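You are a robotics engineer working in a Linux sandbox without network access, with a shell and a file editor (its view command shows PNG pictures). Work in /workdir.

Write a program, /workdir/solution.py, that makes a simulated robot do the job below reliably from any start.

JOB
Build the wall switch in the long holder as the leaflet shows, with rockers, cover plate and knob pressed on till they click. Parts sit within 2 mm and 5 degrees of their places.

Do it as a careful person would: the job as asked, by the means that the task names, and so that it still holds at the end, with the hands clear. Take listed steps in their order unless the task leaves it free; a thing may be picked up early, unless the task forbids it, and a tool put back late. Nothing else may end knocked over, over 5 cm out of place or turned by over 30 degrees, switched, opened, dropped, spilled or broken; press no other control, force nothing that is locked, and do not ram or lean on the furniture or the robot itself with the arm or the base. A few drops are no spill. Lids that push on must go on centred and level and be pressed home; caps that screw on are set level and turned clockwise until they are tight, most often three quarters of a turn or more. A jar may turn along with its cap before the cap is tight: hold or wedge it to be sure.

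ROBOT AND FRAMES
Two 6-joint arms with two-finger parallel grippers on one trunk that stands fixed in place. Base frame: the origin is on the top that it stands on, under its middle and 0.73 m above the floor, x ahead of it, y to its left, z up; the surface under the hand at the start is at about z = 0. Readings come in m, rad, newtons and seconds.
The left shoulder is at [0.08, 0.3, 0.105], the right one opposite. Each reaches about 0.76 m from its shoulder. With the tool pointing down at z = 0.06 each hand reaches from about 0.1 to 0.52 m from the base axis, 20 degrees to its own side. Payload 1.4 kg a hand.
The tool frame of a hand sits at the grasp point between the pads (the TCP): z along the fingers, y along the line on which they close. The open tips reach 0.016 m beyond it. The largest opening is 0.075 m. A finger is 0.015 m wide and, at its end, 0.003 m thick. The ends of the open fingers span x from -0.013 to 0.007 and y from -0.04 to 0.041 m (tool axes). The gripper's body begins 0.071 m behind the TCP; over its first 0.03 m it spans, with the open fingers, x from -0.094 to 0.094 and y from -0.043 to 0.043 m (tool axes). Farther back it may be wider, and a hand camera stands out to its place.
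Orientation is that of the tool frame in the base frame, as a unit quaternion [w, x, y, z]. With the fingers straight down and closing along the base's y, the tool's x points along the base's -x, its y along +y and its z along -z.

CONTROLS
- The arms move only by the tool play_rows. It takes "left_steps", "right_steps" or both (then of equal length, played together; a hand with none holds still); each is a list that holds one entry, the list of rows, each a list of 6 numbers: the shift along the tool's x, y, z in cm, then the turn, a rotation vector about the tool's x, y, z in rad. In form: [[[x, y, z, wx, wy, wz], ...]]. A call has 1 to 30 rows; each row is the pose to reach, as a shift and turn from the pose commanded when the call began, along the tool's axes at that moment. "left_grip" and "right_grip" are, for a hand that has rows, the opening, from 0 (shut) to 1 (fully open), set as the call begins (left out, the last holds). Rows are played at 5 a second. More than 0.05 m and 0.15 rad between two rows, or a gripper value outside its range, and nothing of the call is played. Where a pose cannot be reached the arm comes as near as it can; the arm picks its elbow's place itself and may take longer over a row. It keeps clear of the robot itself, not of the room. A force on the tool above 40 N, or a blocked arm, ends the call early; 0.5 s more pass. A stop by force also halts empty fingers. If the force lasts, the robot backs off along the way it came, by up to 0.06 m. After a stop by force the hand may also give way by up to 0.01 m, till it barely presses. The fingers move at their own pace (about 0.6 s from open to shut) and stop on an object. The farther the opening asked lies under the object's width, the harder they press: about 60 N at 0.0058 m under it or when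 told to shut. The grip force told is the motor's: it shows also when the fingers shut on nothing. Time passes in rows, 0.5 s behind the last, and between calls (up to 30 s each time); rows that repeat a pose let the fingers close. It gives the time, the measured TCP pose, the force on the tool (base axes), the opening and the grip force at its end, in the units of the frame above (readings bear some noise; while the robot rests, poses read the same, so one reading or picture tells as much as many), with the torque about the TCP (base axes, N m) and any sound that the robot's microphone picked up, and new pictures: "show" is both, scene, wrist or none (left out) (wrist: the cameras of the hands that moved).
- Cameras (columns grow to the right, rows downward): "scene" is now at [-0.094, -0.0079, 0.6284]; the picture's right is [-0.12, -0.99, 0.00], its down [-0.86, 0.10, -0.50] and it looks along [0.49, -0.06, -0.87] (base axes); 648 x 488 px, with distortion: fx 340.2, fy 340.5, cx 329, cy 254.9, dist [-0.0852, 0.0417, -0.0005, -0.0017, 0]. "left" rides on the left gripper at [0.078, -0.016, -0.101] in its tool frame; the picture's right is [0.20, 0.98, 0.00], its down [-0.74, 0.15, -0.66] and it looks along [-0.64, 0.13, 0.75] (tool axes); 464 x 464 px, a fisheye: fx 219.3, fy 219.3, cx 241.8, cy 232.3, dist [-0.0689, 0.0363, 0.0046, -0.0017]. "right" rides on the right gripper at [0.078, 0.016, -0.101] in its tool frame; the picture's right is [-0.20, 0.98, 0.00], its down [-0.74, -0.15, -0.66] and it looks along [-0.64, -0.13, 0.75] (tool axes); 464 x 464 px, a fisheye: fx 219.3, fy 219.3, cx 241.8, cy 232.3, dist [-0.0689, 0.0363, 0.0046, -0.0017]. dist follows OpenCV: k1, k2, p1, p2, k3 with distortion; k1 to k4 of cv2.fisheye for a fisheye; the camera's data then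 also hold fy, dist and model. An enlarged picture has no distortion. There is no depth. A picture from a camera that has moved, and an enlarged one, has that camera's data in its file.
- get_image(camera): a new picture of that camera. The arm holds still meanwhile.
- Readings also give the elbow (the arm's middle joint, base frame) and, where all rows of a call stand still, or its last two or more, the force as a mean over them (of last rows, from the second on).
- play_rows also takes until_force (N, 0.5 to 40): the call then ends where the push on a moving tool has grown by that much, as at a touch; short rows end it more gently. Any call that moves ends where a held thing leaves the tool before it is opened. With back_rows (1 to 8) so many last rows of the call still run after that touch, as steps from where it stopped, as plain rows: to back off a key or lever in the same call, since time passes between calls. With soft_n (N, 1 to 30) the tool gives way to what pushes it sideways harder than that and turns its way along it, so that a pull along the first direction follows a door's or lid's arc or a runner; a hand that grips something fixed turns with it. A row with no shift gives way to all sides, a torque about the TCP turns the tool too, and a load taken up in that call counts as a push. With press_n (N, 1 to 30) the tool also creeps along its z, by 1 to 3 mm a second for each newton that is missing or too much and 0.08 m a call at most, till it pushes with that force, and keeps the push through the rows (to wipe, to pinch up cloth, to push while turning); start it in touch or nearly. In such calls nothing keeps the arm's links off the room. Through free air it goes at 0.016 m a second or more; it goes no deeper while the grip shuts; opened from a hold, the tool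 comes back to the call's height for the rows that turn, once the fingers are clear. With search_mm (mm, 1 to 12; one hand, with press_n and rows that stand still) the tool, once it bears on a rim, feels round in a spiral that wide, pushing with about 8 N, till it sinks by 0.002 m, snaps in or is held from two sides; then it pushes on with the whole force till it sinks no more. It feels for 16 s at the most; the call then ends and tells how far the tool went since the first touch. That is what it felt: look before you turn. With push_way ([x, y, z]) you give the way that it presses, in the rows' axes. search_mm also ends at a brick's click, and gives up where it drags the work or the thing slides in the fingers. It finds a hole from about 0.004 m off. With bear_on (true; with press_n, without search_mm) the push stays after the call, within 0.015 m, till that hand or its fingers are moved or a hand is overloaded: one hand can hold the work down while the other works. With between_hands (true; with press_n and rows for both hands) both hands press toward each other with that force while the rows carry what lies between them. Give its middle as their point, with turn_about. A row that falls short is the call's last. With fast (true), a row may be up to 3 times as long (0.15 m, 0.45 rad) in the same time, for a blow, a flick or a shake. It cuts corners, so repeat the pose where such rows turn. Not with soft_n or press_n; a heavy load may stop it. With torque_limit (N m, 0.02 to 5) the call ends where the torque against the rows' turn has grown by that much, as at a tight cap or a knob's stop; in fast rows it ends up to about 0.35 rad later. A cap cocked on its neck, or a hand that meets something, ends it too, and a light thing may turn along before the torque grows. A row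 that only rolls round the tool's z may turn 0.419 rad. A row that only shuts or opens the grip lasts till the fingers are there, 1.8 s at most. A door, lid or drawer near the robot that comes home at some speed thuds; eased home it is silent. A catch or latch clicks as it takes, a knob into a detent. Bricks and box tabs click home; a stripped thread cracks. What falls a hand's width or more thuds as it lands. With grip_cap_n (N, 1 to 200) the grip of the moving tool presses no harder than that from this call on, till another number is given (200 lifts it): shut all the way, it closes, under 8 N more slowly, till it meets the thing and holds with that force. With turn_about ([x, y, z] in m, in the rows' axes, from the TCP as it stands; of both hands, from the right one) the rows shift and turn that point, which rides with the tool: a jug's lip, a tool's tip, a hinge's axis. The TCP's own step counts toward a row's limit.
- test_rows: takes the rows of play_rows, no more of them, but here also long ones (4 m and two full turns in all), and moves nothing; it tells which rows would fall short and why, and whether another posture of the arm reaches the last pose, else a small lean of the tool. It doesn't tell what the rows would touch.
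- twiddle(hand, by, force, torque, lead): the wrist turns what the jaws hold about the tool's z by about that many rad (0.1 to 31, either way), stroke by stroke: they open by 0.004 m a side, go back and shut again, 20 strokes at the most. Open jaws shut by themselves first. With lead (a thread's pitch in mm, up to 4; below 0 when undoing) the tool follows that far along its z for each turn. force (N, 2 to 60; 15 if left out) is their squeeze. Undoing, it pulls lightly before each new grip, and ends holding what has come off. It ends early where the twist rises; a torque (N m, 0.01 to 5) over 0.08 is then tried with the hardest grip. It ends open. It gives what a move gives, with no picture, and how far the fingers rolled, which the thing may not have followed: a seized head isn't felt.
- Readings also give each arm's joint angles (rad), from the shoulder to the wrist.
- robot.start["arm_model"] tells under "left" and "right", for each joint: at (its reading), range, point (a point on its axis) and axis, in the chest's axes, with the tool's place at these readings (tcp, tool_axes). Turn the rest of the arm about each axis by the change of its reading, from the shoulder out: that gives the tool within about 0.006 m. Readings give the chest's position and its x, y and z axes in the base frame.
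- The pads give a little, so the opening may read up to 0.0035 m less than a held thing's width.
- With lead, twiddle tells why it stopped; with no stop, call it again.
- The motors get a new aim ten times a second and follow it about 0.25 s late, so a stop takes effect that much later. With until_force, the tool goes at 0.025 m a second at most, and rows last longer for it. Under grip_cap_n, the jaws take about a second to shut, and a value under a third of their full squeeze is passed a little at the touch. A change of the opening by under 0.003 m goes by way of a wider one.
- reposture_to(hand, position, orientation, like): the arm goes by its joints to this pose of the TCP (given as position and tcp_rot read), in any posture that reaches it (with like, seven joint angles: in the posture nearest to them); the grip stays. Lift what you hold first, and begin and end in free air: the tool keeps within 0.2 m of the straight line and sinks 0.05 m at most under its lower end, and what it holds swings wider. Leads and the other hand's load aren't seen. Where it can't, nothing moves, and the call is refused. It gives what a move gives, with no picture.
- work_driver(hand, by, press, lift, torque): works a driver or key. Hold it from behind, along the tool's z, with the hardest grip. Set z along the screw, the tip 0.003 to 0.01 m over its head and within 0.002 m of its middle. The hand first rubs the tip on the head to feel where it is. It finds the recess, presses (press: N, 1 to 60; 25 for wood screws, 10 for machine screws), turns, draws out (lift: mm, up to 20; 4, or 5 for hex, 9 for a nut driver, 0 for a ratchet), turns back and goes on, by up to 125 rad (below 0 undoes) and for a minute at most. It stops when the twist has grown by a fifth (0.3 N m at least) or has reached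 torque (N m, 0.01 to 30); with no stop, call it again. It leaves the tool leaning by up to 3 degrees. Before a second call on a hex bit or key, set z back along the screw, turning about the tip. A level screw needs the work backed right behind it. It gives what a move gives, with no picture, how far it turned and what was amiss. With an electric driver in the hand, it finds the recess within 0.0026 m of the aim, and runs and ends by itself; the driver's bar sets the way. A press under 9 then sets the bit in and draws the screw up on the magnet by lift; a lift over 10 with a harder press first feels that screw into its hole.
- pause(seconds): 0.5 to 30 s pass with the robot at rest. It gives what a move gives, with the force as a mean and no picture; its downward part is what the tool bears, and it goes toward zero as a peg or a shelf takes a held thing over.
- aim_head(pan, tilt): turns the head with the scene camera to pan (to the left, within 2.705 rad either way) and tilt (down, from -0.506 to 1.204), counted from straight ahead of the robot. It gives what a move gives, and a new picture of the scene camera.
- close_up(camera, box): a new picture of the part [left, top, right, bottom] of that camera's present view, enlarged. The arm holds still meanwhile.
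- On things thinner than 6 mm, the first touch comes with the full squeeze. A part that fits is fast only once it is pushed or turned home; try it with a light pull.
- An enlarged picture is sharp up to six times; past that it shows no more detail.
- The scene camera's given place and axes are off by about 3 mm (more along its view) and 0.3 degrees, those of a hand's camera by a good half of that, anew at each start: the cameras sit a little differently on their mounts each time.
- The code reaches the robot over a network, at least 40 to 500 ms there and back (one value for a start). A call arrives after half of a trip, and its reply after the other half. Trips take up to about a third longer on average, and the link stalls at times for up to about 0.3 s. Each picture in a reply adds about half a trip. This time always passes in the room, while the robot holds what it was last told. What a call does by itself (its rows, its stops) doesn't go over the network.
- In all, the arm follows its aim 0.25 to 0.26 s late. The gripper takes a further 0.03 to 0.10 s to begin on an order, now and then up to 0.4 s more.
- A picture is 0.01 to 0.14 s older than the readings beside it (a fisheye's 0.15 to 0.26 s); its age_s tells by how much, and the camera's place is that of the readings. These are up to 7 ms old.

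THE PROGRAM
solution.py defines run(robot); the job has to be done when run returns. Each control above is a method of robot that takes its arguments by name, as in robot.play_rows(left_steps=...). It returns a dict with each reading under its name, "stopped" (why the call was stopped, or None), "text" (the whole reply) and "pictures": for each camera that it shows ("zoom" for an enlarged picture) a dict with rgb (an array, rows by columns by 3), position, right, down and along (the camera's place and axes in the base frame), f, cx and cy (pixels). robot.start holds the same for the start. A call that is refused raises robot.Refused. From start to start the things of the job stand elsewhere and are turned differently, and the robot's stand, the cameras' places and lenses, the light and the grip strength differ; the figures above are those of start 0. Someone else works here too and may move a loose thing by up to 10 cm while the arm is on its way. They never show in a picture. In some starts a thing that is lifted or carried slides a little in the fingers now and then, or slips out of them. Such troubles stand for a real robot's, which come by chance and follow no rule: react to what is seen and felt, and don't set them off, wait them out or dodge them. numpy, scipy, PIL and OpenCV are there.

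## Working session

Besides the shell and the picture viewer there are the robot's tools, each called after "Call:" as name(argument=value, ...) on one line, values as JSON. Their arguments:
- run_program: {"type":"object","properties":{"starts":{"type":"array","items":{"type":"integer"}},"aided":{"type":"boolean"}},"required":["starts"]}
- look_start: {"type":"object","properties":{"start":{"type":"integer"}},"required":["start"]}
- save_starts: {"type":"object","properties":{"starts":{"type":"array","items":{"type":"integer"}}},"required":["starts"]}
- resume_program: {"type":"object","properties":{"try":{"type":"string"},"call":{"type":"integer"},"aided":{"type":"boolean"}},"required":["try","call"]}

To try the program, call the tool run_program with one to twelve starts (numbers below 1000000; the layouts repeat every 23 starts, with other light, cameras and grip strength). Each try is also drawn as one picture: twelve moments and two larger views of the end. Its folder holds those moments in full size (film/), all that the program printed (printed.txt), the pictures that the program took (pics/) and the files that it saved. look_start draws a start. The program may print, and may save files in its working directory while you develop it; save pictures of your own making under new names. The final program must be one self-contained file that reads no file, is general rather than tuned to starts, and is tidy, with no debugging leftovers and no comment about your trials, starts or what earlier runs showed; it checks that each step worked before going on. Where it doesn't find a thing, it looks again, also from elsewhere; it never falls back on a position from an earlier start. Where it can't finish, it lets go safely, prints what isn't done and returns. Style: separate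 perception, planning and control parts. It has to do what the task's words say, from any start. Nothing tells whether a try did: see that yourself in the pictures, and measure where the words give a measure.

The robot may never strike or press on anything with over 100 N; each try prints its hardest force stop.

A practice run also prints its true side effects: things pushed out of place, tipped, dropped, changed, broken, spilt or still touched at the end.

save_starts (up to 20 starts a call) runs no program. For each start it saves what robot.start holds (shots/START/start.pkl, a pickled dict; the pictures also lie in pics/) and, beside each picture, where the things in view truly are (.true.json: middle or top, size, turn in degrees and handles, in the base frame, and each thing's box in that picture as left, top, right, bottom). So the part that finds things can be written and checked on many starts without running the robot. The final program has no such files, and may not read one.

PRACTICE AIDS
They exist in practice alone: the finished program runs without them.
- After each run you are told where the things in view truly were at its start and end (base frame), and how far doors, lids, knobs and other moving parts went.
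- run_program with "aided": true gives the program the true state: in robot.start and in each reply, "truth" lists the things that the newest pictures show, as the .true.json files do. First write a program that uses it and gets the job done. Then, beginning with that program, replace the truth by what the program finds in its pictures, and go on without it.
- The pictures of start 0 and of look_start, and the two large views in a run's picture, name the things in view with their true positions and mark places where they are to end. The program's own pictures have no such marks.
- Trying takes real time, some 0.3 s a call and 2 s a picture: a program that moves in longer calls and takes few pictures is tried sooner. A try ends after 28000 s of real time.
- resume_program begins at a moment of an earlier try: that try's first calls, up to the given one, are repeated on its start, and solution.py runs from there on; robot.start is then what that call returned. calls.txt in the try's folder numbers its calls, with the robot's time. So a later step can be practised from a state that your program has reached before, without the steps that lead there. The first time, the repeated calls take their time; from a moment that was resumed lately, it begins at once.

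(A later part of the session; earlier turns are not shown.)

```bash
cd /workdir && cat src/00_head.py src/10_geometry.py src/20_shape.py src/25_kit.py src/27_hand.py
```

```text
"""Builds the wall switch in its holder, in the order that the leaflet shows.

The file has five parts: geometry, the kit's shapes, perception, planning and control.
Every part is located by fitting its edges to camera pictures.  The arms' own readings
are a few degrees off, so each hand is steered by what its camera sees.
Lengths are in metres unless a name or a docstring says millimetres; angles are in radians.
"""
import functools
import itertools
import re
from contextlib import contextmanager, suppress
from dataclasses import astuple, dataclass, field, replace

import cv2
import numpy as np
from scipy import fft
from scipy.spatial import ConvexHull, KDTree
from scipy.spatial.distance import cdist
from scipy.spatial.transform import Rotation

MM = 0.001
DEG = np.pi / 180
UP = np.array([0.0, 0.0, 1.0])
HANDS = ("left", "right")


class Setback(Exception):
    """A step did not work out and may be tried again."""
# ======================================================================================
# Geometry
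# ======================================================================================

def rigid(turn=(0, 0, 0), shift=(0, 0, 0)):
    """A 4 x 4 pose from a rotation (vector or matrix) and a position."""
    turn = np.asarray(turn, float)
    pose = np.eye(4)
    pose[:3, :3] = turn if turn.ndim == 2 else cv2.Rodrigues(turn)[0]
    pose[:3, 3] = shift
    return pose


def flat(x=0.0, y=0.0, z=0.0, yaw=0.0):
    """A level pose."""
    return rigid((0, 0, yaw), (x, y, z))


def inverse(pose):
    return rigid(pose[:3, :3].T, -pose[:3, :3].T @ pose[:3, 3])


def carry(pose, points):
    """Points given in a pose's axes, in the axes that the pose is given in."""
    return np.asarray(points, float) @ pose[:3, :3].T + pose[:3, 3]


def turn_of(pose):
    return Rotation.from_matrix(pose[:3, :3]).as_rotvec()


def offset_of(pose):
    """Shift and rotation vector of a pose, as six numbers."""
    return np.concatenate([pose[:3, 3], turn_of(pose)])


def nudged(pose, offset):
    """A pose moved by six numbers along and about its own axes."""
    return pose @ rigid(offset[3:], offset[:3])


def raised(pose, height):
    return flat(z=height) @ pose


def raised_to(pose, level):
    return raised(pose, max(0.0, level - pose[2, 3]))


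def yaw_of(pose):
    return np.arctan2(pose[1, 0], pose[0, 0])


def tilt_of(pose):
    return np.arccos(np.clip(pose[2, 2], -1, 1))


def apart(first, second):
    """Level distance between two poses."""
    return np.linalg.norm(first[:2, 3] - second[:2, 3])


def unit(vectors):
    vectors = np.asarray(vectors, float)
    return vectors / (np.linalg.norm(vectors, axis=-1, keepdims=True) + 1e-12)


def swung(start, end):
    """The least turn that takes one direction to another, as a pose."""
    axis = np.cross(start, end)
    return rigid(unit(axis) * np.arctan2(np.linalg.norm(axis), np.dot(start, end)))


def steps_between(first, last, length, angle):
    """Evenly spaced poses after the first up to the last, no farther apart than given."""
    turn = turn_of(inverse(first) @ last)
    shift = last[:3, 3] - first[:3, 3]
    count = max(1, int(np.ceil(max(np.linalg.norm(shift) / length, np.linalg.norm(turn) / angle))))
    return [rigid(first[:3, :3] @ rigid(turn * k / count)[:3, :3], first[:3, 3] + shift * k / count)
            for k in range(1, count + 1)]


def path_through(poses, length):
    """Poses that lead straight from each of these to the next, no farther apart than a length."""
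    return [poses[0], *(step for pair in itertools.pairwise(poses) for step in steps_between(*pair, length, 1.0))]


def box_corners(low, high):
    return np.array(list(itertools.product(*zip(low, high))), float)


class Solid:
    """A convex body, kept as its corners and its bounding planes."""

    def __init__(self, corners, planes=None):
        self.corners = np.asarray(corners, float)
        if planes is None:
            planes = np.unique(ConvexHull(self.corners).equations.round(7), axis=0)
        self.planes = planes

    def moved(self, pose):
        return Solid(carry(pose, self.corners), self.planes @ inverse(pose))

    def grown(self, margin):
        return Solid(self.corners, self.planes - (0, 0, 0, margin))

    def hides(self, eye, points, margin=0.0):
        """Which of the points the body, grown by a margin, hides from the eye."""
        at_eye = self.planes[:, :3] @ eye + self.planes[:, 3] - margin
        rate = (points - eye) @ self.planes[:, :3].T
        crossing = -at_eye / np.where(np.abs(rate) < 1e-12, 1e-12, rate)
        enter = np.where(rate <= -1e-12, crossing, 0.0).max(axis=1)
        leave = np.where(rate > -1e-12, crossing, 1.0).min(axis=1)
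        return np.maximum(enter, 0.0) < np.minimum(leave, 1.0)


def balls_of(points, radius):
    """Points with a radius as a fourth column."""
    return np.insert(np.asarray(points, float).reshape(-1, 3), 3, radius, axis=1)


class Obstacles:
    """Several solids, measured against in one go."""

    def __init__(self, solids):
        self.planes = np.concatenate([solid.planes for solid in solids])
        self.starts = np.cumsum([0] + [len(solid.planes) for solid in solids[:-1]])

    def clearance(self, balls):
        """A lower bound of the least gap between the balls and the solids."""
        gaps = np.maximum.reduceat(self.planes[:, :3] @ balls[:, :3].T + self.planes[:, 3:], self.starts)
        return (gaps.min(axis=0) - balls[:, 3]).min()
# ======================================================================================
# The kit's shapes
# ======================================================================================

class Shape:
    """A thing's edges as sample points, and the solids that it fills.  Drawn in millimetres.

    A sample has a place, a direction, the normals of the two faces that meet there, the
    radius that rounds them off, a weight and, inside a pocket, the mouth it is seen through.
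    """

    NO_MOUTH = (0, 0, 0, 0, 0)
    play = 0.3 * MM    # how far an edge may lie from where it is drawn

    def __init__(self, pitch):
        self.pitch = pitch
        self.rows = []
        self.solids = []

    def sample(self, place, direction, first, second, radius=0.0, weight=1.0, mouth=NO_MOUTH):
        first, second = unit(first), unit(second)
        axis = np.asarray(place, float) - radius * (first + second) / (1 + first @ second)
        self.rows.append([*axis * MM, *unit(direction), *first, *second, radius * MM, weight,
                          *np.multiply(mouth, MM)])

    def line(self, start, end, first=UP, second=UP, **style):
        start, end = np.asarray(start, float), np.asarray(end, float)
        count = self.count(np.linalg.norm(end - start))
        for share in (np.arange(count) + 0.5) / count:
            self.sample(start + share * (end - start), end - start, first, second, **style)
        return self

    def count(self, length):
        return max(1, int(round(length / self.pitch)))

    def outline(self, size, z, middle=(0, 0), trim=0.5, face=1, wall=0, **style):
        """Four sides of a level rectangle; face: up or down; wall: outward, inward or none."""
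        for axis, sign in itertools.product((0, 1), (-1, 1)):
            out, along = sign * np.eye(3)[axis], np.eye(3)[1 - axis]
            centre = np.array([*middle, z]) + out * size[axis] / 2
            half = along * (size[1 - axis] / 2 - trim)
            first = face * UP if face else wall * out
            self.line(centre - half, centre + half, first, wall * out if wall else first, **style)
        return self

    def circle(self, diameter, z, middle=(0, 0), slopes=(0, 0), **style):
        """A level circle; the slopes tell by how many degrees its two faces look outward rather than up."""
        for angle in np.linspace(0, 2 * np.pi, self.count(np.pi * diameter), endpoint=False):
            out = np.array([np.cos(angle), np.sin(angle), 0.0])
            self.sample(np.array([*middle, z]) + out * diameter / 2, np.cross(UP, out),
                        *(np.cos(slope * DEG) * UP + np.sin(slope * DEG) * out for slope in slopes), **style)
        return self

    def posts(self, size, low, high, corner):
        """The four upright, rounded edges of a block."""
        for sx, sy in itertools.product((-1, 1), repeat=2):
            x, y = sx * size[0] / 2, sy * size[1] / 2
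            self.line((x, y, low + 0.5), (x, y, high - 0.5), (sx, 0, 0), (0, sy, 0), radius=corner)
        return self

    def fill(self, size, low, high, middle=(0, 0)):
        corners = box_corners((-size[0] / 2, -size[1] / 2, low), (size[0] / 2, size[1] / 2, high))
        self.solids.append(Solid((corners + (*middle, 0)) * MM))
        return self

    def block(self, size, height, corner, bevel):
        self.outline(size, height, trim=corner, wall=1, radius=bevel)
        self.outline(size, 0, trim=corner, face=-1, wall=1, radius=bevel, weight=0.5)
        return self.posts(size, 0, height, corner)

    def pocket(self, size, top, floor, middle=(0, 0), bevel=0.0, floor_weight=0.3):
        mouth = (*middle, top, size[0] / 2, size[1] / 2)
        self.outline(size, top, middle, trim=1.0, wall=-1, radius=bevel)
        return self.outline(size, floor, middle, trim=1.0, face=0, wall=-1, weight=floor_weight, mouth=mouth)

    def table(self):
        return np.array(self.rows)

    def seen_from(self, eye):
        """Places, directions and weights of the samples; the weight is 0 where one can't be seen."""
        table = self.table
        axis, direction, first, second = (table[:, k:k + 3] for k in (0, 3, 6, 9))
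        radius, weight, mouth = table[:, 12], table[:, 13], table[:, 14:]
        ray = unit(eye - axis)
        facing = ((first * ray).sum(1) > 0.02).astype(int) + ((second * ray).sum(1) > 0.02)
        crest = unit(first + second)
        rim = unit(np.cross(direction, ray))
        rim *= np.sign((rim * crest).sum(1))[:, None]
        places = axis + radius[:, None] * np.where(facing[:, None] == 2, crest, rim)
        soft = (facing == 2) & (radius > 0.9 * MM)
        at_mouth = places + ray * ((mouth[:, 2] - places[:, 2]) / np.maximum(ray[:, 2], 1e-3))[:, None]
        sunk = (mouth[:, 3] > 0) & ((np.abs(at_mouth[:, :2] - mouth[:, :2]) > mouth[:, 3:]).any(1) | (ray[:, 2] < 0))
        slant = np.linalg.norm(np.cross(direction, ray), axis=1)
        return places, direction, weight * slant * ((facing > 0) & ~soft & ~sunk)


class Group:
    """Several shapes at fixed poses, seen as one; they may hide each other."""

    def __init__(self, members, play=Shape.play):
        self.members, self.play = list(members), play
        self.owned = [[solid.moved(pose) for solid in shape.solids] for shape, pose in self.members]
        self.solids = [solid for solids in self.owned for solid in solids]

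    def seen_from(self, eye):
        parts = []
        for index, (shape, pose) in enumerate(self.members):
            places, directions, weights = shape.seen_from(carry(inverse(pose), eye))
            places = carry(pose, places)
            for other, solids in enumerate(self.owned):
                for solid in solids if other != index else ():
                    weights = weights * ~solid.hides(eye, places, 0.1 * MM)
            parts.append((places, directions @ pose[:3, :3].T, weights))
        return tuple(np.concatenate(column) for column in zip(*parts))
BAY_PITCH = 25.0


def holder_shape():
    size, top = (174.9, 95.1), 15.7
    shape = Shape(2.5).block(size, top, 5.6, 0.2).fill(size, 0, top - 5)
    shape.pocket((127.3, 54.9), top, 11)
    for sx, sy in itertools.product((-1, 1), repeat=2):
        shape.circle(6.8, top + 0.5, (sx * 79.6, sy * 40.6), weight=0.5)
    front = (0, -1, 0)
    label = [(x, -47.6, z) for x, z in ((-40.1, 3.2), (40.1, 3.2), (40.1, 11.9), (-40.1, 11.9))]
    for start, end in zip(label, label[1:] + label[:1]):
        shape.line(start, end, front, front, weight=0.5)
    return shape


def frame_shape():
    shape = Shape(2.0).block((126, 54), 12, 3.3, 0.2).fill((126, 54), 0, 12)
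    for bay in range(4):
        shape.pocket((22.75, 40.75), 12, 3, ((bay - 1.5) * BAY_PITCH, 0), floor_weight=0.15)
    for side in (-1, 1):
        shape.circle(4.2, 12, (side * 56, 0))
    return shape


def body_shape():
    shape = Shape(1.0).block((22, 40), 19, 1.5, 0.4).fill((22, 40), 0, 19)
    return shape.pocket((13.8, 28.8), 19, 14, bevel=0.45)


def dimmer_shape():
    housing = Shape(1.0).block((22, 40), 19, 1.5, 0.4).fill((22, 40), 0, 19)
    shaft = Shape(1.0).posts((5.9, 5.9), 19, 27.5, 2.95).circle(5.9, 28.8, slopes=(0, 90), radius=1.4, weight=0.5)
    return Group([(housing, np.eye(4)), (shaft.fill((6, 6), 19, 29), np.eye(4))])


def slider_shape():
    shape = Shape(0.8).block((12.9, 28), 10.4, 0.8, 0.25).fill((13, 28), 0, 10.6)
    shape.outline((6.9, 26.1), 10.5)
    for side in (-1, 1):
        shape.circle(4.9, 11, (0, side * 8.45), weight=0.5)
    return shape


def rocker_shape():
    size, half_x, half_y, crest, dip = (23.2, 40), 11.3, 19.75, 12.45, 9.25
    shape = Shape(1.0).posts(size, 0, 8, 1.0).fill(size, 0, 12)
    shape.outline(size, 0, trim=1, face=-1, wall=1, radius=0.4, weight=0.5)
    shape.outline((14.5, 29.65), 0, trim=1, face=-1, weight=0.5)
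    shape.line((-half_x, 0, dip), (half_x, 0, dip), weight=0.6)
    for sy in (-1, 1):
        slope = (0, sy * (dip - crest), half_y)
        shape.line((-half_x, sy * half_y, crest), (half_x, sy * half_y, crest), slope, (0, sy, 0), radius=0.2)
        for sx in (-1, 1):
            shape.line((sx * half_x, 0, dip), (sx * half_x, sy * half_y, crest), slope, (sx, 0, 0), radius=0.2)
    return shape


def cover_shape():
    shape = Shape(2.0).block((140, 60), 7.5, 5.3, 0.6)
    for side in (-1, 1):
        shape.fill((140, 9), 0, 8, (0, side * 25.5)).fill((20, 42), 0, 8, (side * 60, 0))
    return shape.pocket((100.1, 41.9), 7.5, 0.3, bevel=0.4)


def knob_shape():
    shape = Shape(0.8).posts((21.1, 21.1), 0, 11, 10.55).fill((20, 20), 0, 15).circle(15.0, 15.3)
    shape.circle(21.0, 12.3, slopes=(61, 90), radius=1.0).circle(17.7, 15.3, slopes=(0, 61), radius=1.0)
    return shape.circle(20.7, 0, slopes=(180, 90), radius=0.3, weight=0.7).circle(6.5, 0, slopes=(180, 180), weight=0.5)


def leaflet_shape():
    """The leaning board with its grid of steps; the origin is the middle of its lower edge."""
    lean = rigid((60 * DEG, 0, 0), (0, 0, 3))
    face = lean[:3, 2]
    shape = Shape(8.0)
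    upright = [((x, 0), (x, 302)) for x in (-210, 210)] + [((x, 9), (x, 271)) for x in (-201, -67, 67, 201)]
    level = [((-210, y), (210, y)) for y in (0, 302)] + [((-201, y), (201, y)) for y in (95.5, 183, 271)]
    for start, end in upright + level:
        shape.line(carry(lean, (*start, 0)), carry(lean, (*end, 0)), face, face)
    profile = ((-3, 0), (-3, 6), (148, 266), (156, 266), (190, 0))
    shape.solids.append(Solid(np.array([(x, y, z) for x in (-210, 210) for y, z in profile]) * MM))
    return shape


@dataclass(frozen=True)
class Tint:
    """The ranges of a colour: the logarithms of red over green and of red over blue, and green itself."""
    red: tuple = (-0.15, 0.22)
    warmth: tuple = (-0.3, 0.5)
    green: tuple = (0, 300)

    def fits(self, colour):
        red, green, blue = colour
        values = np.log(red / green), np.log(red / blue), green
        return all(low <= value <= high for value, (low, high) in zip(values, astuple(self)))


@dataclass(frozen=True, eq=False, repr=False)
class Kind:
    """A kind of part.  Its origin is the middle of its underside and it is fitted gripped across its y."""
    name: str
    shape: Shape
    size_mm: tuple
    face_mm: float          # height of the top face
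    patch_mm: tuple         # (x from, x to, y from, y to): where, mirrored, the top shows its colour
    tint: Tint
    tips_mm: float = 0.0    # how high above its underside the fingertips end
    entry_mm: float = 0.0   # how far above its seat it first meets what guides it
    clicks: bool = False
    round: bool = False
    righted: object = None          # of a part that lies tipped: its kind after a quarter turn back about y
    righted_axes: object = None     # the pose of that kind's axes in this one's

    @property
    def upright(self):
        return self.righted.upright if self.righted else self

    @property
    def upright_axes(self):
        return self.righted_axes @ self.righted.upright_axes if self.righted else np.eye(4)

    @property
    def size(self):
        return np.array(self.size_mm) * MM

    @property
    def radius(self):
        return np.hypot(*self.size[:2]) / 2

    @property
    def large(self):
        return self.radius > 50 * MM

    @property
    def corners(self):
        return box_corners(self.size * (-0.5, -0.5, 0), self.size * (0.5, 0.5, 1))

    @property
    def footprint(self):
        """Points spread over the ground that the part covers."""
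        xs, ys = np.linspace(-0.5, 0.5, 11 if self.large else 3), np.linspace(-0.5, 0.5, 5)
        return np.array([(x * self.size[0], y * self.size[1], 2 * MM) for x in xs for y in ys])

    def solids(self, pose):
        return [solid.moved(pose) for solid in self.shape.solids]


def tipped(kind, yaw=0.0):
    """The kind that a part is when it is turned by a yaw and then falls over by a quarter turn about y."""
    turn = rigid((0, np.pi / 2, 0)) @ flat(yaw=yaw)
    corners = carry(turn, kind.corners)
    middle = carry(turn, kind.shape.solids[0].corners.mean(axis=0))
    axes = flat(*-middle[:2], -corners[:, 2].min()) @ turn
    return replace(kind, shape=Group([(kind.shape, axes)]), size_mm=np.ptp(corners, axis=0) / MM,
                   tips_mm=max(2.5, (middle[2] - corners[:, 2].min()) / MM - 4),
                   round=kind.upright.round and not kind.round, righted=kind, righted_axes=axes)


@functools.cache
def stances(kind):
    """The ways in which a part may come to lie: upright, on its side, upside down, on its end."""
    side = tipped(kind)
    return [kind] if kind.large else [kind, side, tipped(side)] + ([] if kind.round else [tipped(kind, np.pi / 2)])


GREY, WHITE, DARK = Tint(), Tint(warmth=(-0.18, 0.5), green=(85, 300)), Tint((-0.25, 0.35), (-0.5, 0.7), (0, 150))
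BLUE, RED = Tint((-1.5, 0.08), (-3, -0.05)), Tint((0.25, 3), (0.1, 3))
OCHRE, BRASS = Tint((-0.06, 0.45), (-0.01, 1.4), (55, 300)), Tint((-0.08, 0.7), (-0.05, 3))
# For the colour of a part's top: the colour of the part as a whole, from any side.
BULK_TINTS = {GREY: Tint((-0.25, 0.3), (-0.4, 0.55)), WHITE: Tint((-0.2, 0.25), (-0.3, 0.5), (65, 300)), DARK: DARK,
              BLUE: Tint((-1.5, -0.08), (-3, -0.3)), RED: Tint((0.2, 3), (0.1, 3)),
              OCHRE: Tint((-0.08, 0.3), (0.17, 0.9)), BRASS: Tint((-0.28, 0.7), (-0.25, 3))}

HOLDER = Kind("holder", holder_shape(), (175, 95, 16), 15.7, (0, 70, 32, 44), GREY)
FRAME = Kind("switch frame", frame_shape(), (126, 54, 12), 12, (0, 58, 22, 25.5), GREY, 6, 5)
BODY = Kind("switch body", body_shape(), (22, 40, 19), 19, (0, 9, 16, 18.5), BLUE, 11, 9)
DIMMER = Kind("dimmer module", dimmer_shape(), (22, 40, 29), 19, (0, 9, 10, 18), OCHRE, 11, 9)
SLIDER = Kind("contact slider", slider_shape(), (13, 28, 11), 10.4, (0, 2, 0, 4.5), BRASS, 5.5, 5)
RED_ROCKER = Kind("red rocker", rocker_shape(), (23.2, 40, 12.4), 11, (0, 9, 3, 17), RED, 3, 6, True)
WHITE_ROCKER = Kind("white rocker", RED_ROCKER.shape, (23.2, 40, 12.4), 11, (0, 9, 3, 17), WHITE, 3, 6, True)
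COVER = Kind("cover plate", cover_shape(), (140, 60, 8), 7.5, (53, 66, 0, 26), WHITE, 1.5, 19.5, True)
KNOB = Kind("dimmer knob", knob_shape(), (21, 20.5, 15.3), 13, (6.2, 6.8, 6.2, 6.8), DARK, 4, 9, True, True)
LOOK_ALIKES = (DIMMER, WHITE_ROCKER)    # in warm light their colours differ little
LEAFLET = leaflet_shape()
TIP = 16 * MM
WIDEST = 75 * MM
FINGER_FRONT = 7.3
# Along a finger, in millimetres of the tool's axes: z, x of its slanted back, its thickness.
FINGER_PROFILE = ((16, -5, 2.6), (0, -20, 6.5), (-25, -40, 15), (-43, -60, 24), (-56, -94, 30), (-72, -94, 30))


def finger_sections(opening, side):
    """The four corners of each cross-section of one finger, in the tool's axes."""
    return np.array([[(x, side * (opening / MM / 2 + out), z) for x in (FINGER_FRONT, back) for out in (0, thick)]
                     for z, back, thick in FINGER_PROFILE]) * MM


FINGER_SOLIDS = {side: [Solid(finger_sections(0, side)[rows].reshape(-1, 3)) for rows in ([0, 1], [1, 2, 3], [3, 4, 5])]
                 for side in (-1, 1)}
PALM = Solid(box_corners((-94, -55, -110), (10, 55, -66)) * MM)


def hand_solids(opening):
    return [PALM] + [solid.moved(flat(y=side * opening / 2))
                     for side, solids in FINGER_SOLIDS.items() for solid in solids]


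def between_pads(kind, hold):
    """A part's pose in the tool's axes as the pads leave it: in the middle between them, and square to them."""
    axes = hold[:3, :3].T
    across = unit(hold[1, :2] @ axes[:2]) if kind.round else max([*axes, *-axes], key=lambda axis: axis[1])
    turn = rigid(np.cross(across, (0, 1, 0)))[:3, :3] @ hold[:3, :3]
    return rigid(turn, hold[:3, 3] * (1, 0, 1))


def finger_skin():
    """Points spread over the outside and the edges of a shut finger on the tool's +y side."""
    sections = finger_sections(0, 1)
    levels = np.vstack([np.linspace(low, high, count, endpoint=False)
                        for low, high, count in zip(sections, sections[1:], (4, 4, 5, 3, 1))])
    outside = np.linspace(levels[:, 1], levels[:, 3], 4).reshape(-1, 3)
    return np.vstack([outside, levels[:, 0], levels[:, 2]])


FINGER_SKIN = finger_skin()
PALM_SKIN = np.array(list(itertools.product(np.linspace(-94, 10, 5), np.linspace(-50, 50, 5), (-66, -88, -110)))) * MM
WRIST_BALLS = balls_of([(-0.044, 0, z) for z in (-0.11, -0.145, -0.18)], 0.038)


def hand_balls(opening, camera, load=()):
    """The hand, its camera and the points of a load as balls in the tool's axes."""
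    finger = FINGER_SKIN + (0, opening / 2, 0)
    points = np.vstack([finger, finger * (1, -1, 1), PALM_SKIN, np.reshape(load, (-1, 3))])
    return np.vstack([balls_of(points, 0), WRIST_BALLS, balls_of(camera + (0, 0, -0.014), 0.027)])


def fingers_shape(opening):
    """The fingers' outline as the hand's own camera sees it, in the tool's axes."""
    shape = Shape(0.6)
    front, end = (1, 0, 0), (0, 0, 1)
    for side in (-1, 1):
        def at(x, out, z):
            return x, side * (opening / MM / 2 + out), z
        inner = (0, -side, 0)
        shape.line(at(FINGER_FRONT, 0.5, 16), at(FINGER_FRONT, 2.0, 16), front, end, radius=1.5, weight=4)
        shape.line(at(FINGER_FRONT, 3.13, 14), at(FINGER_FRONT, 5.59, 0), front, (0, side, 0))
        shape.line(at(FINGER_FRONT, 6.46, -8), at(FINGER_FRONT, 11.66, -22), front, (0, side, 0.3), weight=0.5)
        shape.line(at(5, 0.23, 16), at(-3, 0.24, 16), end, inner)
        shape.line(at(-8, 0.24, 13), at(-26, 0.77, -7), (-1, 0, 1), inner, weight=0.5)
    return shape
```

```bash
cd /workdir && cat src/30_view.py src/40_detect.py src/42_tumbled.py
```

```text
# ======================================================================================
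# Perception
# ======================================================================================

class View:
    """One picture with its lens and the camera's pose."""

    def __init__(self, picture):
        self.rgb = np.ascontiguousarray(picture["rgb"])
        self.height, self.width = self.rgb.shape[:2]
        left, _, right = np.linalg.svd(np.array([picture[k] for k in ("right", "down", "along")], float).T)
        self.pose = rigid(left @ right, picture["position"])
        self.focal = np.array([picture["f"], picture.get("fy", picture["f"])], float)
        self.centre = np.array([picture["cx"], picture["cy"]], float)
        self.model = picture.get("model")
        self.dist = picture.get("dist")
        self.tone = cv2.GaussianBlur(self.rgb.astype(np.float32), (0, 0), 0.7)

    def pixels(self, points):
        """Where points given in the camera's axes show."""
        points = np.asarray(points, float)
        side, depth = points[..., :2], points[..., 2:]
        if self.model == "fisheye":
            angle = np.arctan2(np.linalg.norm(side, axis=-1, keepdims=True), depth)
            bend = sum(k * np.minimum(angle, 1.5) ** (2 * n + 2) for n, k in enumerate(self.dist))
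            plane = unit(side) * angle * (1 + bend)
        else:
            plane = side / np.maximum(depth, 1e-3)
            if self.dist is not None:
                k1, k2, p1, p2, k3 = self.dist
                x, y = plane[..., :1], plane[..., 1:]
                r2 = np.minimum(x * x + y * y, 4.0)
                plane = plane * (1 + k1 * r2 + k2 * r2 ** 2 + k3 * r2 ** 3) + np.concatenate(
                    [2 * p1 * x * y + p2 * (r2 + 2 * x * x), p1 * (r2 + 2 * y * y) + 2 * p2 * x * y], -1)
        return plane * self.focal + self.centre

    def shows(self, pixels, border=2.0):
        """Which of these pixel positions lie in the picture."""
        size = np.array([self.width - 1, self.height - 1])
        inside = ((pixels >= border) & (pixels <= size - border)).all(axis=-1)
        if self.model == "fisheye":
            inside &= np.linalg.norm(pixels - self.centre, axis=-1) < self.width / 2 - border
        return inside

    @staticmethod
    def lookup(image, pixels):
        """The image's values at a two-dimensional array of pixel positions."""
        return cv2.remap(image, pixels.astype(np.float32), None, cv2.INTER_LINEAR,
                         borderMode=cv2.BORDER_REPLICATE)

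    def edges_across(self, pixels, normals, reach):
        """Offsets and strengths of the edges met along each normal within a reach in pixels."""
        steps = np.arange(-reach - 2, reach + 3)
        line = pixels[:, None] + steps[None, :, None] * normals[:, None]
        aside = 1.5 * (normals[:, ::-1] * (1, -1))[:, None]
        before, on, after = (self.lookup(self.tone, line + k * aside) for k in (-1, 0, 1))
        profile = (before + on + after) / 3
        slope = np.linalg.norm(profile[:, 2:] - profile[:, :-2], axis=2) / 2
        level = profile[:, 2:-2] + 30
        contrast = np.linalg.norm((profile[:, 3:-1] - profile[:, 1:-3]) / level, axis=2) / 2
        askew = np.linalg.norm((after - before)[:, 2:-2] / level, axis=2) / 3
        low, mid, high = slope[:, :-2], slope[:, 1:-1], slope[:, 2:]
        peak = (mid > low) & (mid >= high) & self.shows(line[:, 2:-2], 1.0)
        offsets = steps[2:-2] + 0.5 * (high - low) / np.maximum(2 * mid - low - high, 1e-6) * peak
        return offsets, np.maximum(contrast - 1.2 * askew - 0.006, 0) * peak


@dataclass
class Trace:
    """The samples of a shape that a view shows."""
    index: np.ndarray
    places: np.ndarray
    weights: np.ndarray
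    pixels: np.ndarray
    normals: np.ndarray
    share: float


@dataclass
class Fit:
    """A shape's pose in the camera's axes, how sure it is, and how well the picture bears it out."""
    pose: np.ndarray
    information: np.ndarray
    support: float = 0.0    # the share of its shown edges that the picture has too
    share: float = 0.0      # the share of its edges that is shown
    extent: float = 0.0     # the weight of its shown samples


def trace(view, shape, pose, screens=()):
    """Projects a shape at a pose in the camera's axes; screens are (solid, margin) in those axes."""
    places, directions, weights = shape.seen_from(inverse(pose)[:3, 3])
    index = np.flatnonzero(weights > 0)
    points = carry(pose, places[index])
    pixels = view.pixels(points)
    keep = view.shows(pixels) & (points[:, 2] > 0.01)
    for solid, margin in screens:
        keep &= ~solid.hides(np.zeros(3), points, margin)
    index, points, pixels = index[keep], points[keep], pixels[keep]
    along = unit(view.pixels(points + 0.2 * MM * directions[index] @ pose[:3, :3].T) - pixels)
    return Trace(index, places[index], weights[index], pixels, along[:, ::-1] * (1, -1),
                 weights[index].sum() / max(weights.sum(), 1e-9))


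def sensitivity(view, pose, traced):
    """How each sample moves along its normal, in pixels, with the six offsets of the pose."""
    points = carry(pose, traced.places)
    step = 0.01 * MM
    pull = np.stack([((view.pixels(points + step * axis) - traced.pixels) * traced.normals).sum(1) / step
                     for axis in pose[:3, :3].T], axis=1)
    return np.hstack([pull, np.cross(traced.places, pull)])


def match_edges(view, traced, blur):
    """For each sample the offset to the edge that it most likely belongs to, and the belief in it."""
    offsets, strengths = view.edges_across(traced.pixels, traced.normals, int(2.5 * blur + 1.5))
    likeness = strengths * np.exp(-0.5 * (offsets / blur) ** 2)
    total = likeness.sum(1)
    return (likeness * offsets).sum(1) / (total + 1e-9), total / (total + 0.012)


def fit_shape(view, shape, expected, sureness, start=None, screens=(), blurs=(4, 3, 2, 1.5, 1.2, 1, 1, 1), slop=0.0):
    """Fits a shape's edges to a picture, given an expected pose and that pose's information matrix.

    The slop is how much larger or smaller the thing may look without being any nearer or farther.
    """
    pose = expected if start is None else start
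    information = np.zeros((6, 6))
    for blur in blurs:
        traced = trace(view, shape, pose, screens)
        if len(traced.index) < 8:
            return Fit(pose, np.zeros((6, 6)))
        misses, belief = match_edges(view, traced, blur)
        rates = sensitivity(view, pose, traced)
        weights = traced.weights * belief / (2.0 * blur) ** 2
        spokes = traced.places - traced.places.mean(axis=0)
        swell = slop * (rates[:, :3] * spokes).sum(1) / np.linalg.norm(spokes, axis=1).mean()
        weighted = weights[:, None] * (rates - np.outer(swell, (weights * swell) @ rates) / (1 + weights @ swell ** 2))
        information = weighted.T @ rates
        drift = offset_of(inverse(expected) @ pose)
        pose = nudged(pose, np.linalg.solve(information + sureness, weighted.T @ misses - sureness @ drift))
    traced = trace(view, shape, pose, screens)
    extent = traced.weights.sum()
    support = edge_hits(view, traced, pose, shape.play) @ traced.weights / extent if len(traced.index) >= 8 else 0.0
    return Fit(pose, information, support, traced.share, extent)


def edge_hits(view, traced, pose, play=Shape.play):
    """For each sample, from 0 to 1, how clearly the picture has an edge right there."""
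    offsets, strengths = view.edges_across(traced.pixels, traced.normals, 3)
    slack = np.clip(play * view.focal[0] / np.linalg.norm(carry(pose, traced.places), axis=1), 1.0, 2.5)
    return np.minimum((strengths * (np.abs(offsets) < slack[:, None])).max(axis=1) / 0.012, 1.0)


def sureness_of(shift, height, tilt, yaw):
    """The information matrix of a pose with these spreads."""
    return np.diag(1.0 / np.array([shift, shift, height, tilt, tilt, yaw]) ** 2)


def edge_field(tone, spread=1.0):
    """Edge directions as complex numbers of doubled angle, near 1 in size on a clear edge."""
    gx = cv2.Sobel(tone, cv2.CV_32F, 1, 0, scale=1 / 8) / (tone + 30)
    gy = cv2.Sobel(tone, cv2.CV_32F, 0, 1, scale=1 / 8) / (tone + 30)
    xx, yy, xy = (gx * gx).sum(2), (gy * gy).sum(2), (gx * gy).sum(2)
    energy = xx + yy
    level = 0.5 * energy + 0.5 * cv2.dilate(energy, np.ones((3, 3), np.uint8)) + 0.03 ** 2
    return (cv2.GaussianBlur((xx - yy) / level, (0, 0), spread)
            + 1j * cv2.GaussianBlur(2 * xy / level, (0, 0), spread)).astype(np.complex64)


class Matcher:
    """Slides edge templates over an edge field."""

    def __init__(self, edges, margin):
        self.size = tuple(fft.next_fast_len(n + margin) for n in edges.shape)
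        self.spectrum = fft.fft2(edges, self.size)

    def scores(self, pixels, normals, weights):
        """The template's score for each shift, as rows by columns; negative shifts wrap round."""
        template = np.zeros(self.size, np.complex64)
        columns, rows = np.rint(pixels).astype(int).T
        np.add.at(template, (rows % self.size[0], columns % self.size[1]),
                  weights / weights.sum() * (normals[:, 0] + 1j * normals[:, 1]) ** 2)
        return fft.ifft2(self.spectrum * np.conj(fft.fft2(template))).real


def peaks_of(scores, count, radius, least):
    """(score, row, column) of the best local maxima."""
    scores = np.ascontiguousarray(scores, np.float32)
    tops = (scores >= cv2.dilate(scores, np.ones((2 * radius + 1,) * 2, np.uint8))) & (scores > least)
    return sorted(((scores[r, c], r, c) for r, c in zip(*np.nonzero(tops))), reverse=True)[:count]


def seek_shape(view, shape, expected, sureness, reach, screens=(), variants=((0,) * 6,), tries=3, slop=0.0):
    """Fits a shape that may lie up to a reach aside from where it is expected."""
    distance = np.linalg.norm(expected[:3, 3])
    scale = view.focal[0] / distance
    shrink = int(np.clip(round(0.7 * MM * scale), 1, 4))
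    span = int(reach * scale / shrink) + 1
    tone = cv2.resize(view.tone, None, fx=1 / shrink, fy=1 / shrink, interpolation=cv2.INTER_AREA)
    matcher = Matcher(edge_field(tone), 2 * span)
    shifts = np.arange(-span, span + 1)
    guesses = []
    for variant in variants:
        pose = nudged(expected, variant)
        traced = trace(view, shape, pose, screens)
        if len(traced.index) < 8:
            continue
        scores = matcher.scores((traced.pixels + 0.5) / shrink - 0.5, traced.normals, traced.weights)
        middle = carry(pose, np.average(traced.places, axis=0, weights=traced.weights))
        rates = np.stack([view.pixels(middle + MM * axis) - view.pixels(middle) for axis in np.eye(3)], 1) / MM
        for score, row, column in peaks_of(scores[np.ix_(shifts, shifts)], 2, 2, 0.02):
            move = np.linalg.pinv(rates) @ (shrink * shifts[[column, row]])
            guesses.append((score, rigid(shift=move) @ pose))
    guesses.sort(key=lambda guess: -guess[0])
    blurs = (1.8 * shrink, 1.5 * shrink, 1.2 * shrink, max(shrink, 1.2), max(0.7 * shrink, 1.2), 1.2, 1, 1, 1)
    fits = [fit_shape(view, shape, expected, sureness, start, screens, blurs, slop)
            for start in [pose for _, pose in guesses[:tries]] + [expected]]
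    return max(fits, key=lambda fit: fit.support * min(1.0, fit.extent / max(fits[-1].extent, 1.0) + 0.2))


def best_nearby(view, shape, fit, expected, sureness, screens):
    """A fit, or a clearly better one next to it: among parallel edges it may have caught on the wrong ones."""
    while 0.4 < fit.support < 0.9:
        starts = [fit.pose @ rigid(shift=step * axis) for axis in np.eye(3) for step in (-3.5 * MM, 3.5 * MM)]
        rival = max((fit_shape(view, shape, expected, sureness, start, screens, (3, 2.5, 2, 1.5, 1.2, 1, 1))
                     for start in starts), key=lambda rival: rival.support)
        if rival.support < fit.support + 0.05:
            break
        fit = rival
    return fit
@dataclass(eq=False)
class Sighting:
    """A loose part that was found."""
    kind: Kind
    pose: np.ndarray
    support: float
    merit: float = 0.0
    failed_grasps: list = field(default_factory=list)

    @property
    def middle(self):
        return carry(self.pose, self.kind.size * UP / 2)

    @property
    def perched(self):
        """Whether it lies on or leans against something."""
        return self.pose[2, 3] > 4 * MM or tilt_of(self.pose) > 2 * DEG


LYING = sureness_of(10 * MM, 2 * MM, 0.5 * DEG, 10 * DEG)


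def grounded(view, seen):
    """The level pose on the bench that lies on the line of sight to a pose in the camera's axes."""
    pose, eye = view.pose @ seen, view.pose[:3, 3]
    return flat(*(eye + (pose[:3, 3] - eye) * eye[2] / (eye[2] - pose[2, 3])), yaw_of(pose))


def colour_at(view, points):
    """The median colour at points given in the camera's axes."""
    return np.median(view.lookup(view.tone, view.pixels(points)[None])[0], axis=0) + 4


def colour_fits(view, kind, pose):
    """Whether the top of an upright part, posed in the camera's axes, has its kind's colour."""
    xs, ys = (np.outer((-1, 1), np.linspace(*kind.patch_mm[k:k + 2], 4)).ravel() for k in (0, 2))
    return kind.tint.fits(colour_at(view, carry(pose, np.array([(x, y, kind.face_mm) for x in xs for y in ys]) * MM)))


class TopView:
    """A picture redrawn as seen from straight above, in which top faces keep their outlines."""

    HEIGHT = 13 * MM

    def __init__(self, view, middle, half, cell):
        self.view, self.cell = view, cell
        ticks = np.arange(-half, half, cell)
        grid = np.stack(np.meshgrid(middle[0] + ticks, middle[1] + ticks), axis=-1)
        pixels = view.pixels(carry(inverse(view.pose), np.insert(grid, 2, self.HEIGHT, axis=2)))
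        shown = view.shows(pixels)
        x, y, width, height = cv2.boundingRect(shown.astype(np.uint8))
        crop = np.s_[y:y + max(height, 2), x:x + max(width, 2)]
        self.grid, self.shown = grid[crop], shown[crop]
        per_cell = cell * view.focal[0] / np.linalg.norm(view.pose[:3, 3] - (*middle[:2], 0))
        tone = view.lookup(cv2.GaussianBlur(view.tone, (0, 0), max(0.3, 0.45 * per_cell)), pixels[crop])
        self.matcher = Matcher(edge_field(tone, 0.8) * self.shown, 24)

    def guesses(self, kind, count, least):
        """Level poses at which a kind's top face may lie, the likeliest first."""
        eye, face = self.view.pose[:3, 3], kind.face_mm * MM
        places, directions, weights = kind.shape.seen_from(100 * UP)
        top = (weights > 0.2) & (np.abs(places[:, 2] - face) < 3.5 * MM)
        growth = (eye[2] - self.HEIGHT) / (eye[2] - face)
        yaws = [0.0] if kind.round else np.arange(0, np.pi, 2.2 * self.cell / kind.radius)
        rows, columns = self.shown.shape
        best, best_yaw = np.zeros((rows, columns), np.float32), np.zeros((rows, columns))
        for yaw in yaws:
            turn = flat(yaw=yaw)[:2, :2].T
            scores = self.matcher.scores(places[top, :2] @ turn * growth / self.cell,
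                                         unit(directions[top, 1::-1] * (1, -1)) @ turn, weights[top])
            better = scores[:rows, :columns] > best
            best[better], best_yaw[better] = scores[:rows, :columns][better], yaw
        return [flat(*(eye[:2] + (self.grid[r, c] - eye[:2]) / growth), 0, best_yaw[r, c])
                for _, r, c in peaks_of(best * self.shown, count, 3, least)]


def find_parts(view, kinds, middle, half, screens=(), least=0.7):
    """What a picture shows standing on the bench within a square; a part that suits two kinds is listed as both."""
    to_camera = inverse(view.pose)
    tops, found = {}, []
    for kind in kinds:
        cell = 2 * MM if kind.large else 0.9 * MM
        if cell not in tops:
            tops[cell] = TopView(view, middle, half, cell)
        guesses = [to_camera @ guess for guess in tops[cell].guesses(kind, 40, 0.07)]
        guesses = [guess for guess in guesses if colour_fits(view, kind, guess)][:25 if kind.large else 10]
        for guess in guesses:
            blur = max(1.5, 1.2 * cell * view.focal[0] / np.linalg.norm(guess[:3, 3]))
            fit = fit_shape(view, kind.shape, guess, LYING, screens=screens, blurs=np.geomspace(blur, 0.9, 6))
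            if fit.support > least and fit.share > 0.75 and colour_fits(view, kind, fit.pose):
                found.append(Sighting(kind, grounded(view, fit.pose), fit.support * fit.share ** 0.3))
    return [part for kind in kinds for part in distinct(other for other in found if other.kind is kind)]


def overlap(first, second):
    """Whether two sightings claim the same spot."""
    return any((np.abs(carry(inverse(a.pose), b.pose[:3, 3])[:2]) < a.kind.size[:2] / 2 + 3 * MM).all()
               for a, b in ((first, second), (second, first)))


def same_spot(first, second):
    return apart(first.pose, second.pose) < 10 * MM


def lie_alike(first, second):
    """Whether two sightings of a part have it turned the same way."""
    turn = inverse(first.pose @ first.kind.upright_axes) @ second.pose @ second.kind.upright_axes
    return min(turn[2, 2], 1 if first.kind.upright.round else abs(turn[1, 1])) > np.cos(12 * DEG)


def merit_of(sighting):
    return sighting.merit


def distinct(sightings, worth=lambda sighting: sighting.support + 4 * sighting.kind.upright.radius):
    """Of sightings that claim the same spot, keeps the best; the best come first."""
    kept = []
    for sighting in sorted(sightings, key=worth, reverse=True):
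        if not any(overlap(sighting, other) for other in kept):
            kept.append(sighting)
    return kept
BENCH_TOP = Solid(box_corners((-2, -2, -1), (2, 2, 0)))


class Window:
    """The edges that a picture has in a square round a point, but for those of known things."""

    def __init__(self, view, point, half, cell, known, screens):
        self.view, self.cell = view, cell
        self.centre = carry(inverse(view.pose), point)
        self.distance, self.sight = np.linalg.norm(self.centre), swung(UP, self.centre)
        ticks = np.arange(-half, half, cell)
        self.grid = carry(self.sight, np.insert(np.stack(np.meshgrid(ticks, ticks), axis=-1), 2, self.distance, axis=2))
        pixels, per_cell = view.pixels(self.grid), cell * view.focal[0] / self.distance
        free = view.shows(pixels) & (KDTree(known.pixels).query(pixels)[0] > 1.2 * per_cell)
        for solid, margin in screens:
            free &= ~solid.hides(np.zeros(3), self.grid.reshape(-1, 3), margin).reshape(free.shape)
        tone = view.lookup(cv2.GaussianBlur(view.tone, (0, 0), max(0.3, 0.4 * per_cell)), pixels)
        self.matcher = Matcher(edge_field(tone, 0.8) * free, 12)

    def level_turns(self, kind):
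        """For each of a part's stances, its turns in the window's axes when it lies level."""
        to_window = rigid((self.view.pose @ self.sight)[:3, :3].T)
        for stance in stances(kind):
            yaws = [0.0] if stance.round else np.arange(0, 2 * np.pi, 1.6 * self.cell / kind.radius)
            yield [to_window @ flat(yaw=yaw) @ rigid(stance.upright_axes[:3, :3]) for yaw in yaws]

    def leaning_turns(self, kind):
        """For each side from which a part looks different, its turns in the window's axes."""
        step, rolls = (10 if kind.large else 15) * DEG, np.arange(0, 2 * np.pi, 2.4 * self.cell / kind.radius)
        for polar in np.arange(step / 2, np.pi, step):
            for bearing in np.linspace(0, np.pi, 1 if kind.round else int(np.pi * np.sin(polar) / step) + 1, False):
                turns = [flat(yaw=roll) @ rigid((0, polar, 0)) @ flat(yaw=bearing) for roll in rolls]
                yield [turn for turn in turns
                       if not kind.large or tilt_of(self.view.pose @ self.sight @ turn) < 45 * DEG]

    def scores(self, kind, turn):
        """How well a part with this turn matches, for each cell that its middle may lie in."""
        pose = raised(turn, self.distance) @ rigid(shift=-kind.size * UP / 2)
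        places, directions, weights = kind.shape.seen_from(inverse(pose)[:3, 3])
        places, normals = carry(pose, places), unit((directions @ pose[:3, :3].T)[:, 1::-1] * (1, -1))
        outline = places[:, :2] * self.distance / places[:, 2:] / self.cell
        cells = np.unique(np.rint(outline / 2) @ (1, 1000), return_inverse=True)[1]
        weights = weights / (np.bincount(cells, weights)[cells] + 1)
        scores = self.matcher.scores(outline, normals, weights) * np.sqrt(weights.sum())
        return scores[:len(self.grid), :len(self.grid)]

    def guesses(self, kind, groups):
        """Poses in the camera's axes at which a part may lie with one of these turns, the likeliest first."""
        found = []
        for turns in filter(None, groups):
            scores = np.array([self.scores(kind, turn) for turn in turns])
            for score, r, c in peaks_of(scores.max(axis=0), 16, 3, 0.08):
                pose = raised(turns[scores[:, r, c].argmax()], self.distance) @ rigid(shift=-kind.size * UP / 2)
                found.append((score, swung(self.centre, self.grid[r, c]) @ self.sight @ pose))
        return [pose for _, pose in sorted(found, key=lambda guess: -guess[0])]


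def evidence(view, shape, pose, known, screens):
    """Millimetres of a shape's edges that a picture has, less those that it lacks.

    Edges that merge count once, and those that lie along the trace of known things prove nothing.
    """
    traced = trace(view, shape, pose, screens)
    scale = view.focal[0] * MM / np.linalg.norm(pose[:3, 3])
    crowd = np.maximum(1 - cdist(traced.pixels, traced.pixels) / (2 * scale), 0).sum(axis=1)
    parallel = np.abs(traced.normals @ known.normals.T) > 0.9
    gaps = cdist(traced.pixels, known.pixels).min(axis=1, where=parallel, initial=np.inf) / scale
    votes = np.minimum(2 * edge_hits(view, traced, pose) - 1, np.clip(gaps - 1, 0, 1))
    return float(2 * np.sqrt(traced.weights) / crowd @ votes)


def settled(pose, points, eye, ground, rise):
    """A pose drawn back along the line of sight by a rise, and then moved on till these points meet the ground."""
    points = carry(pose, points)
    ray = unit(points.mean(axis=0) - eye)
    travel = rise / ray[2]
    for _ in range(40):
        gap = ground.clearance(balls_of(points + travel * ray, 0))
        if gap < 0.05 * MM:
            break
        travel += gap
    return rigid(shift=travel * ray) @ pose


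def as_it_lies(view, kind, fit, merit, ground, alone):
    """The sighting for a fit of a part: in its nearest stance, and level if it is about level.

    A part that lies alone has nothing to lean on, and so is taken for level more readily.
    """
    spins = [view.pose @ fit.pose @ flat(yaw=yaw * DEG) for yaw in range(0, 360, 4 if kind.round else 180)]
    stance, pose = min(((stance, spin @ inverse(stance.upright_axes)) for stance in stances(kind) for spin in spins),
                       key=lambda option: tilt_of(option[1]))
    part = Sighting(stance, pose, fit.support, merit - min(tilt_of(pose) / DEG, 15))
    if tilt_of(pose) * kind.radius < (8 if alone else 4) * MM and (alone or stance.righted or pose[2, 3] < 6 * MM):
        underside = [stance.size * (x, y, 0) for x, y in itertools.product((-0.3, 0, 0.3), repeat=2)]
        level = flat(*part.middle - stance.size * UP / 2, yaw_of(pose))
        part.pose = settled(level, underside, view.pose[:3, 3], ground, 10 * MM)
    return part


def find_tumbled(view, kind, point, half, bench, screens, tries, least):
    """The sightings of a part within a square round a point, however it lies on the bench."""
    to_camera, corners = inverse(view.pose), kind.shape.solids[0].corners
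    core = np.vstack([share * corners + (1 - share) * corners.mean(axis=0) for share in (0.25, 0.5, 0.75)])
    scene = Group((thing.kind.shape, thing.pose) for thing in bench.things)
    known, props, ground = trace(view, scene, to_camera), Obstacles(scene.solids), Obstacles([BENCH_TOP, *scene.solids])
    taken = [solid for part in bench.loose if not part.kind.large and not kind.large
             for solid in part.kind.solids(to_camera @ part.pose)]
    screens = [*screens, (bench.board.moved(to_camera), 0.0)]

    def plausible(pose):
        points = carry(pose, core)
        return (BULK_TINTS[kind.tint].fits(colour_at(view, points))
                and not any(solid.hides(np.zeros(3), 1.2 * points, 2 * MM).mean() > 0.8 for solid in taken))

    def gap(pose, obstacles):
        return abs(obstacles.clearance(balls_of(carry(view.pose @ pose, [*core, *kind.corners, *kind.footprint]), 0)))

    window, found = Window(view, point, half, (2.4 if kind.large else 1.3) * MM, known, screens), []
    blurs = np.geomspace(max(1.5, 1.2 * window.cell * view.focal[0] / window.distance), 0.9, 9)
    for turns, tilt in ((window.level_turns(kind), 1 * DEG), (window.leaning_turns(kind), 12 * DEG)):
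        for guess in itertools.islice(filter(plausible, window.guesses(kind, turns)), tries):
            pose = settled(view.pose @ guess, core, view.pose[:3, 3], ground, 70 * MM)
            to_bench = transfer(rigid(pose[:3, :3]))
            sureness = to_bench.T @ sureness_of(5 * MM, 5 * MM, tilt, 12 * DEG) @ to_bench
            fit = fit_shape(view, kind.shape, to_camera @ pose, sureness, screens=screens, blurs=blurs)
            if fit.support > 0.6 and fit.share > 0.5 and plausible(fit.pose) and gap(fit.pose, ground) < 10 * MM:
                merit = evidence(view, kind.shape, fit.pose, known, screens)
                found.append(as_it_lies(view, kind, fit, merit, ground, alone=gap(fit.pose, props) > 8 * MM))
    return [part for part in found if part.merit > least * (6 if kind.large else 1)]
```

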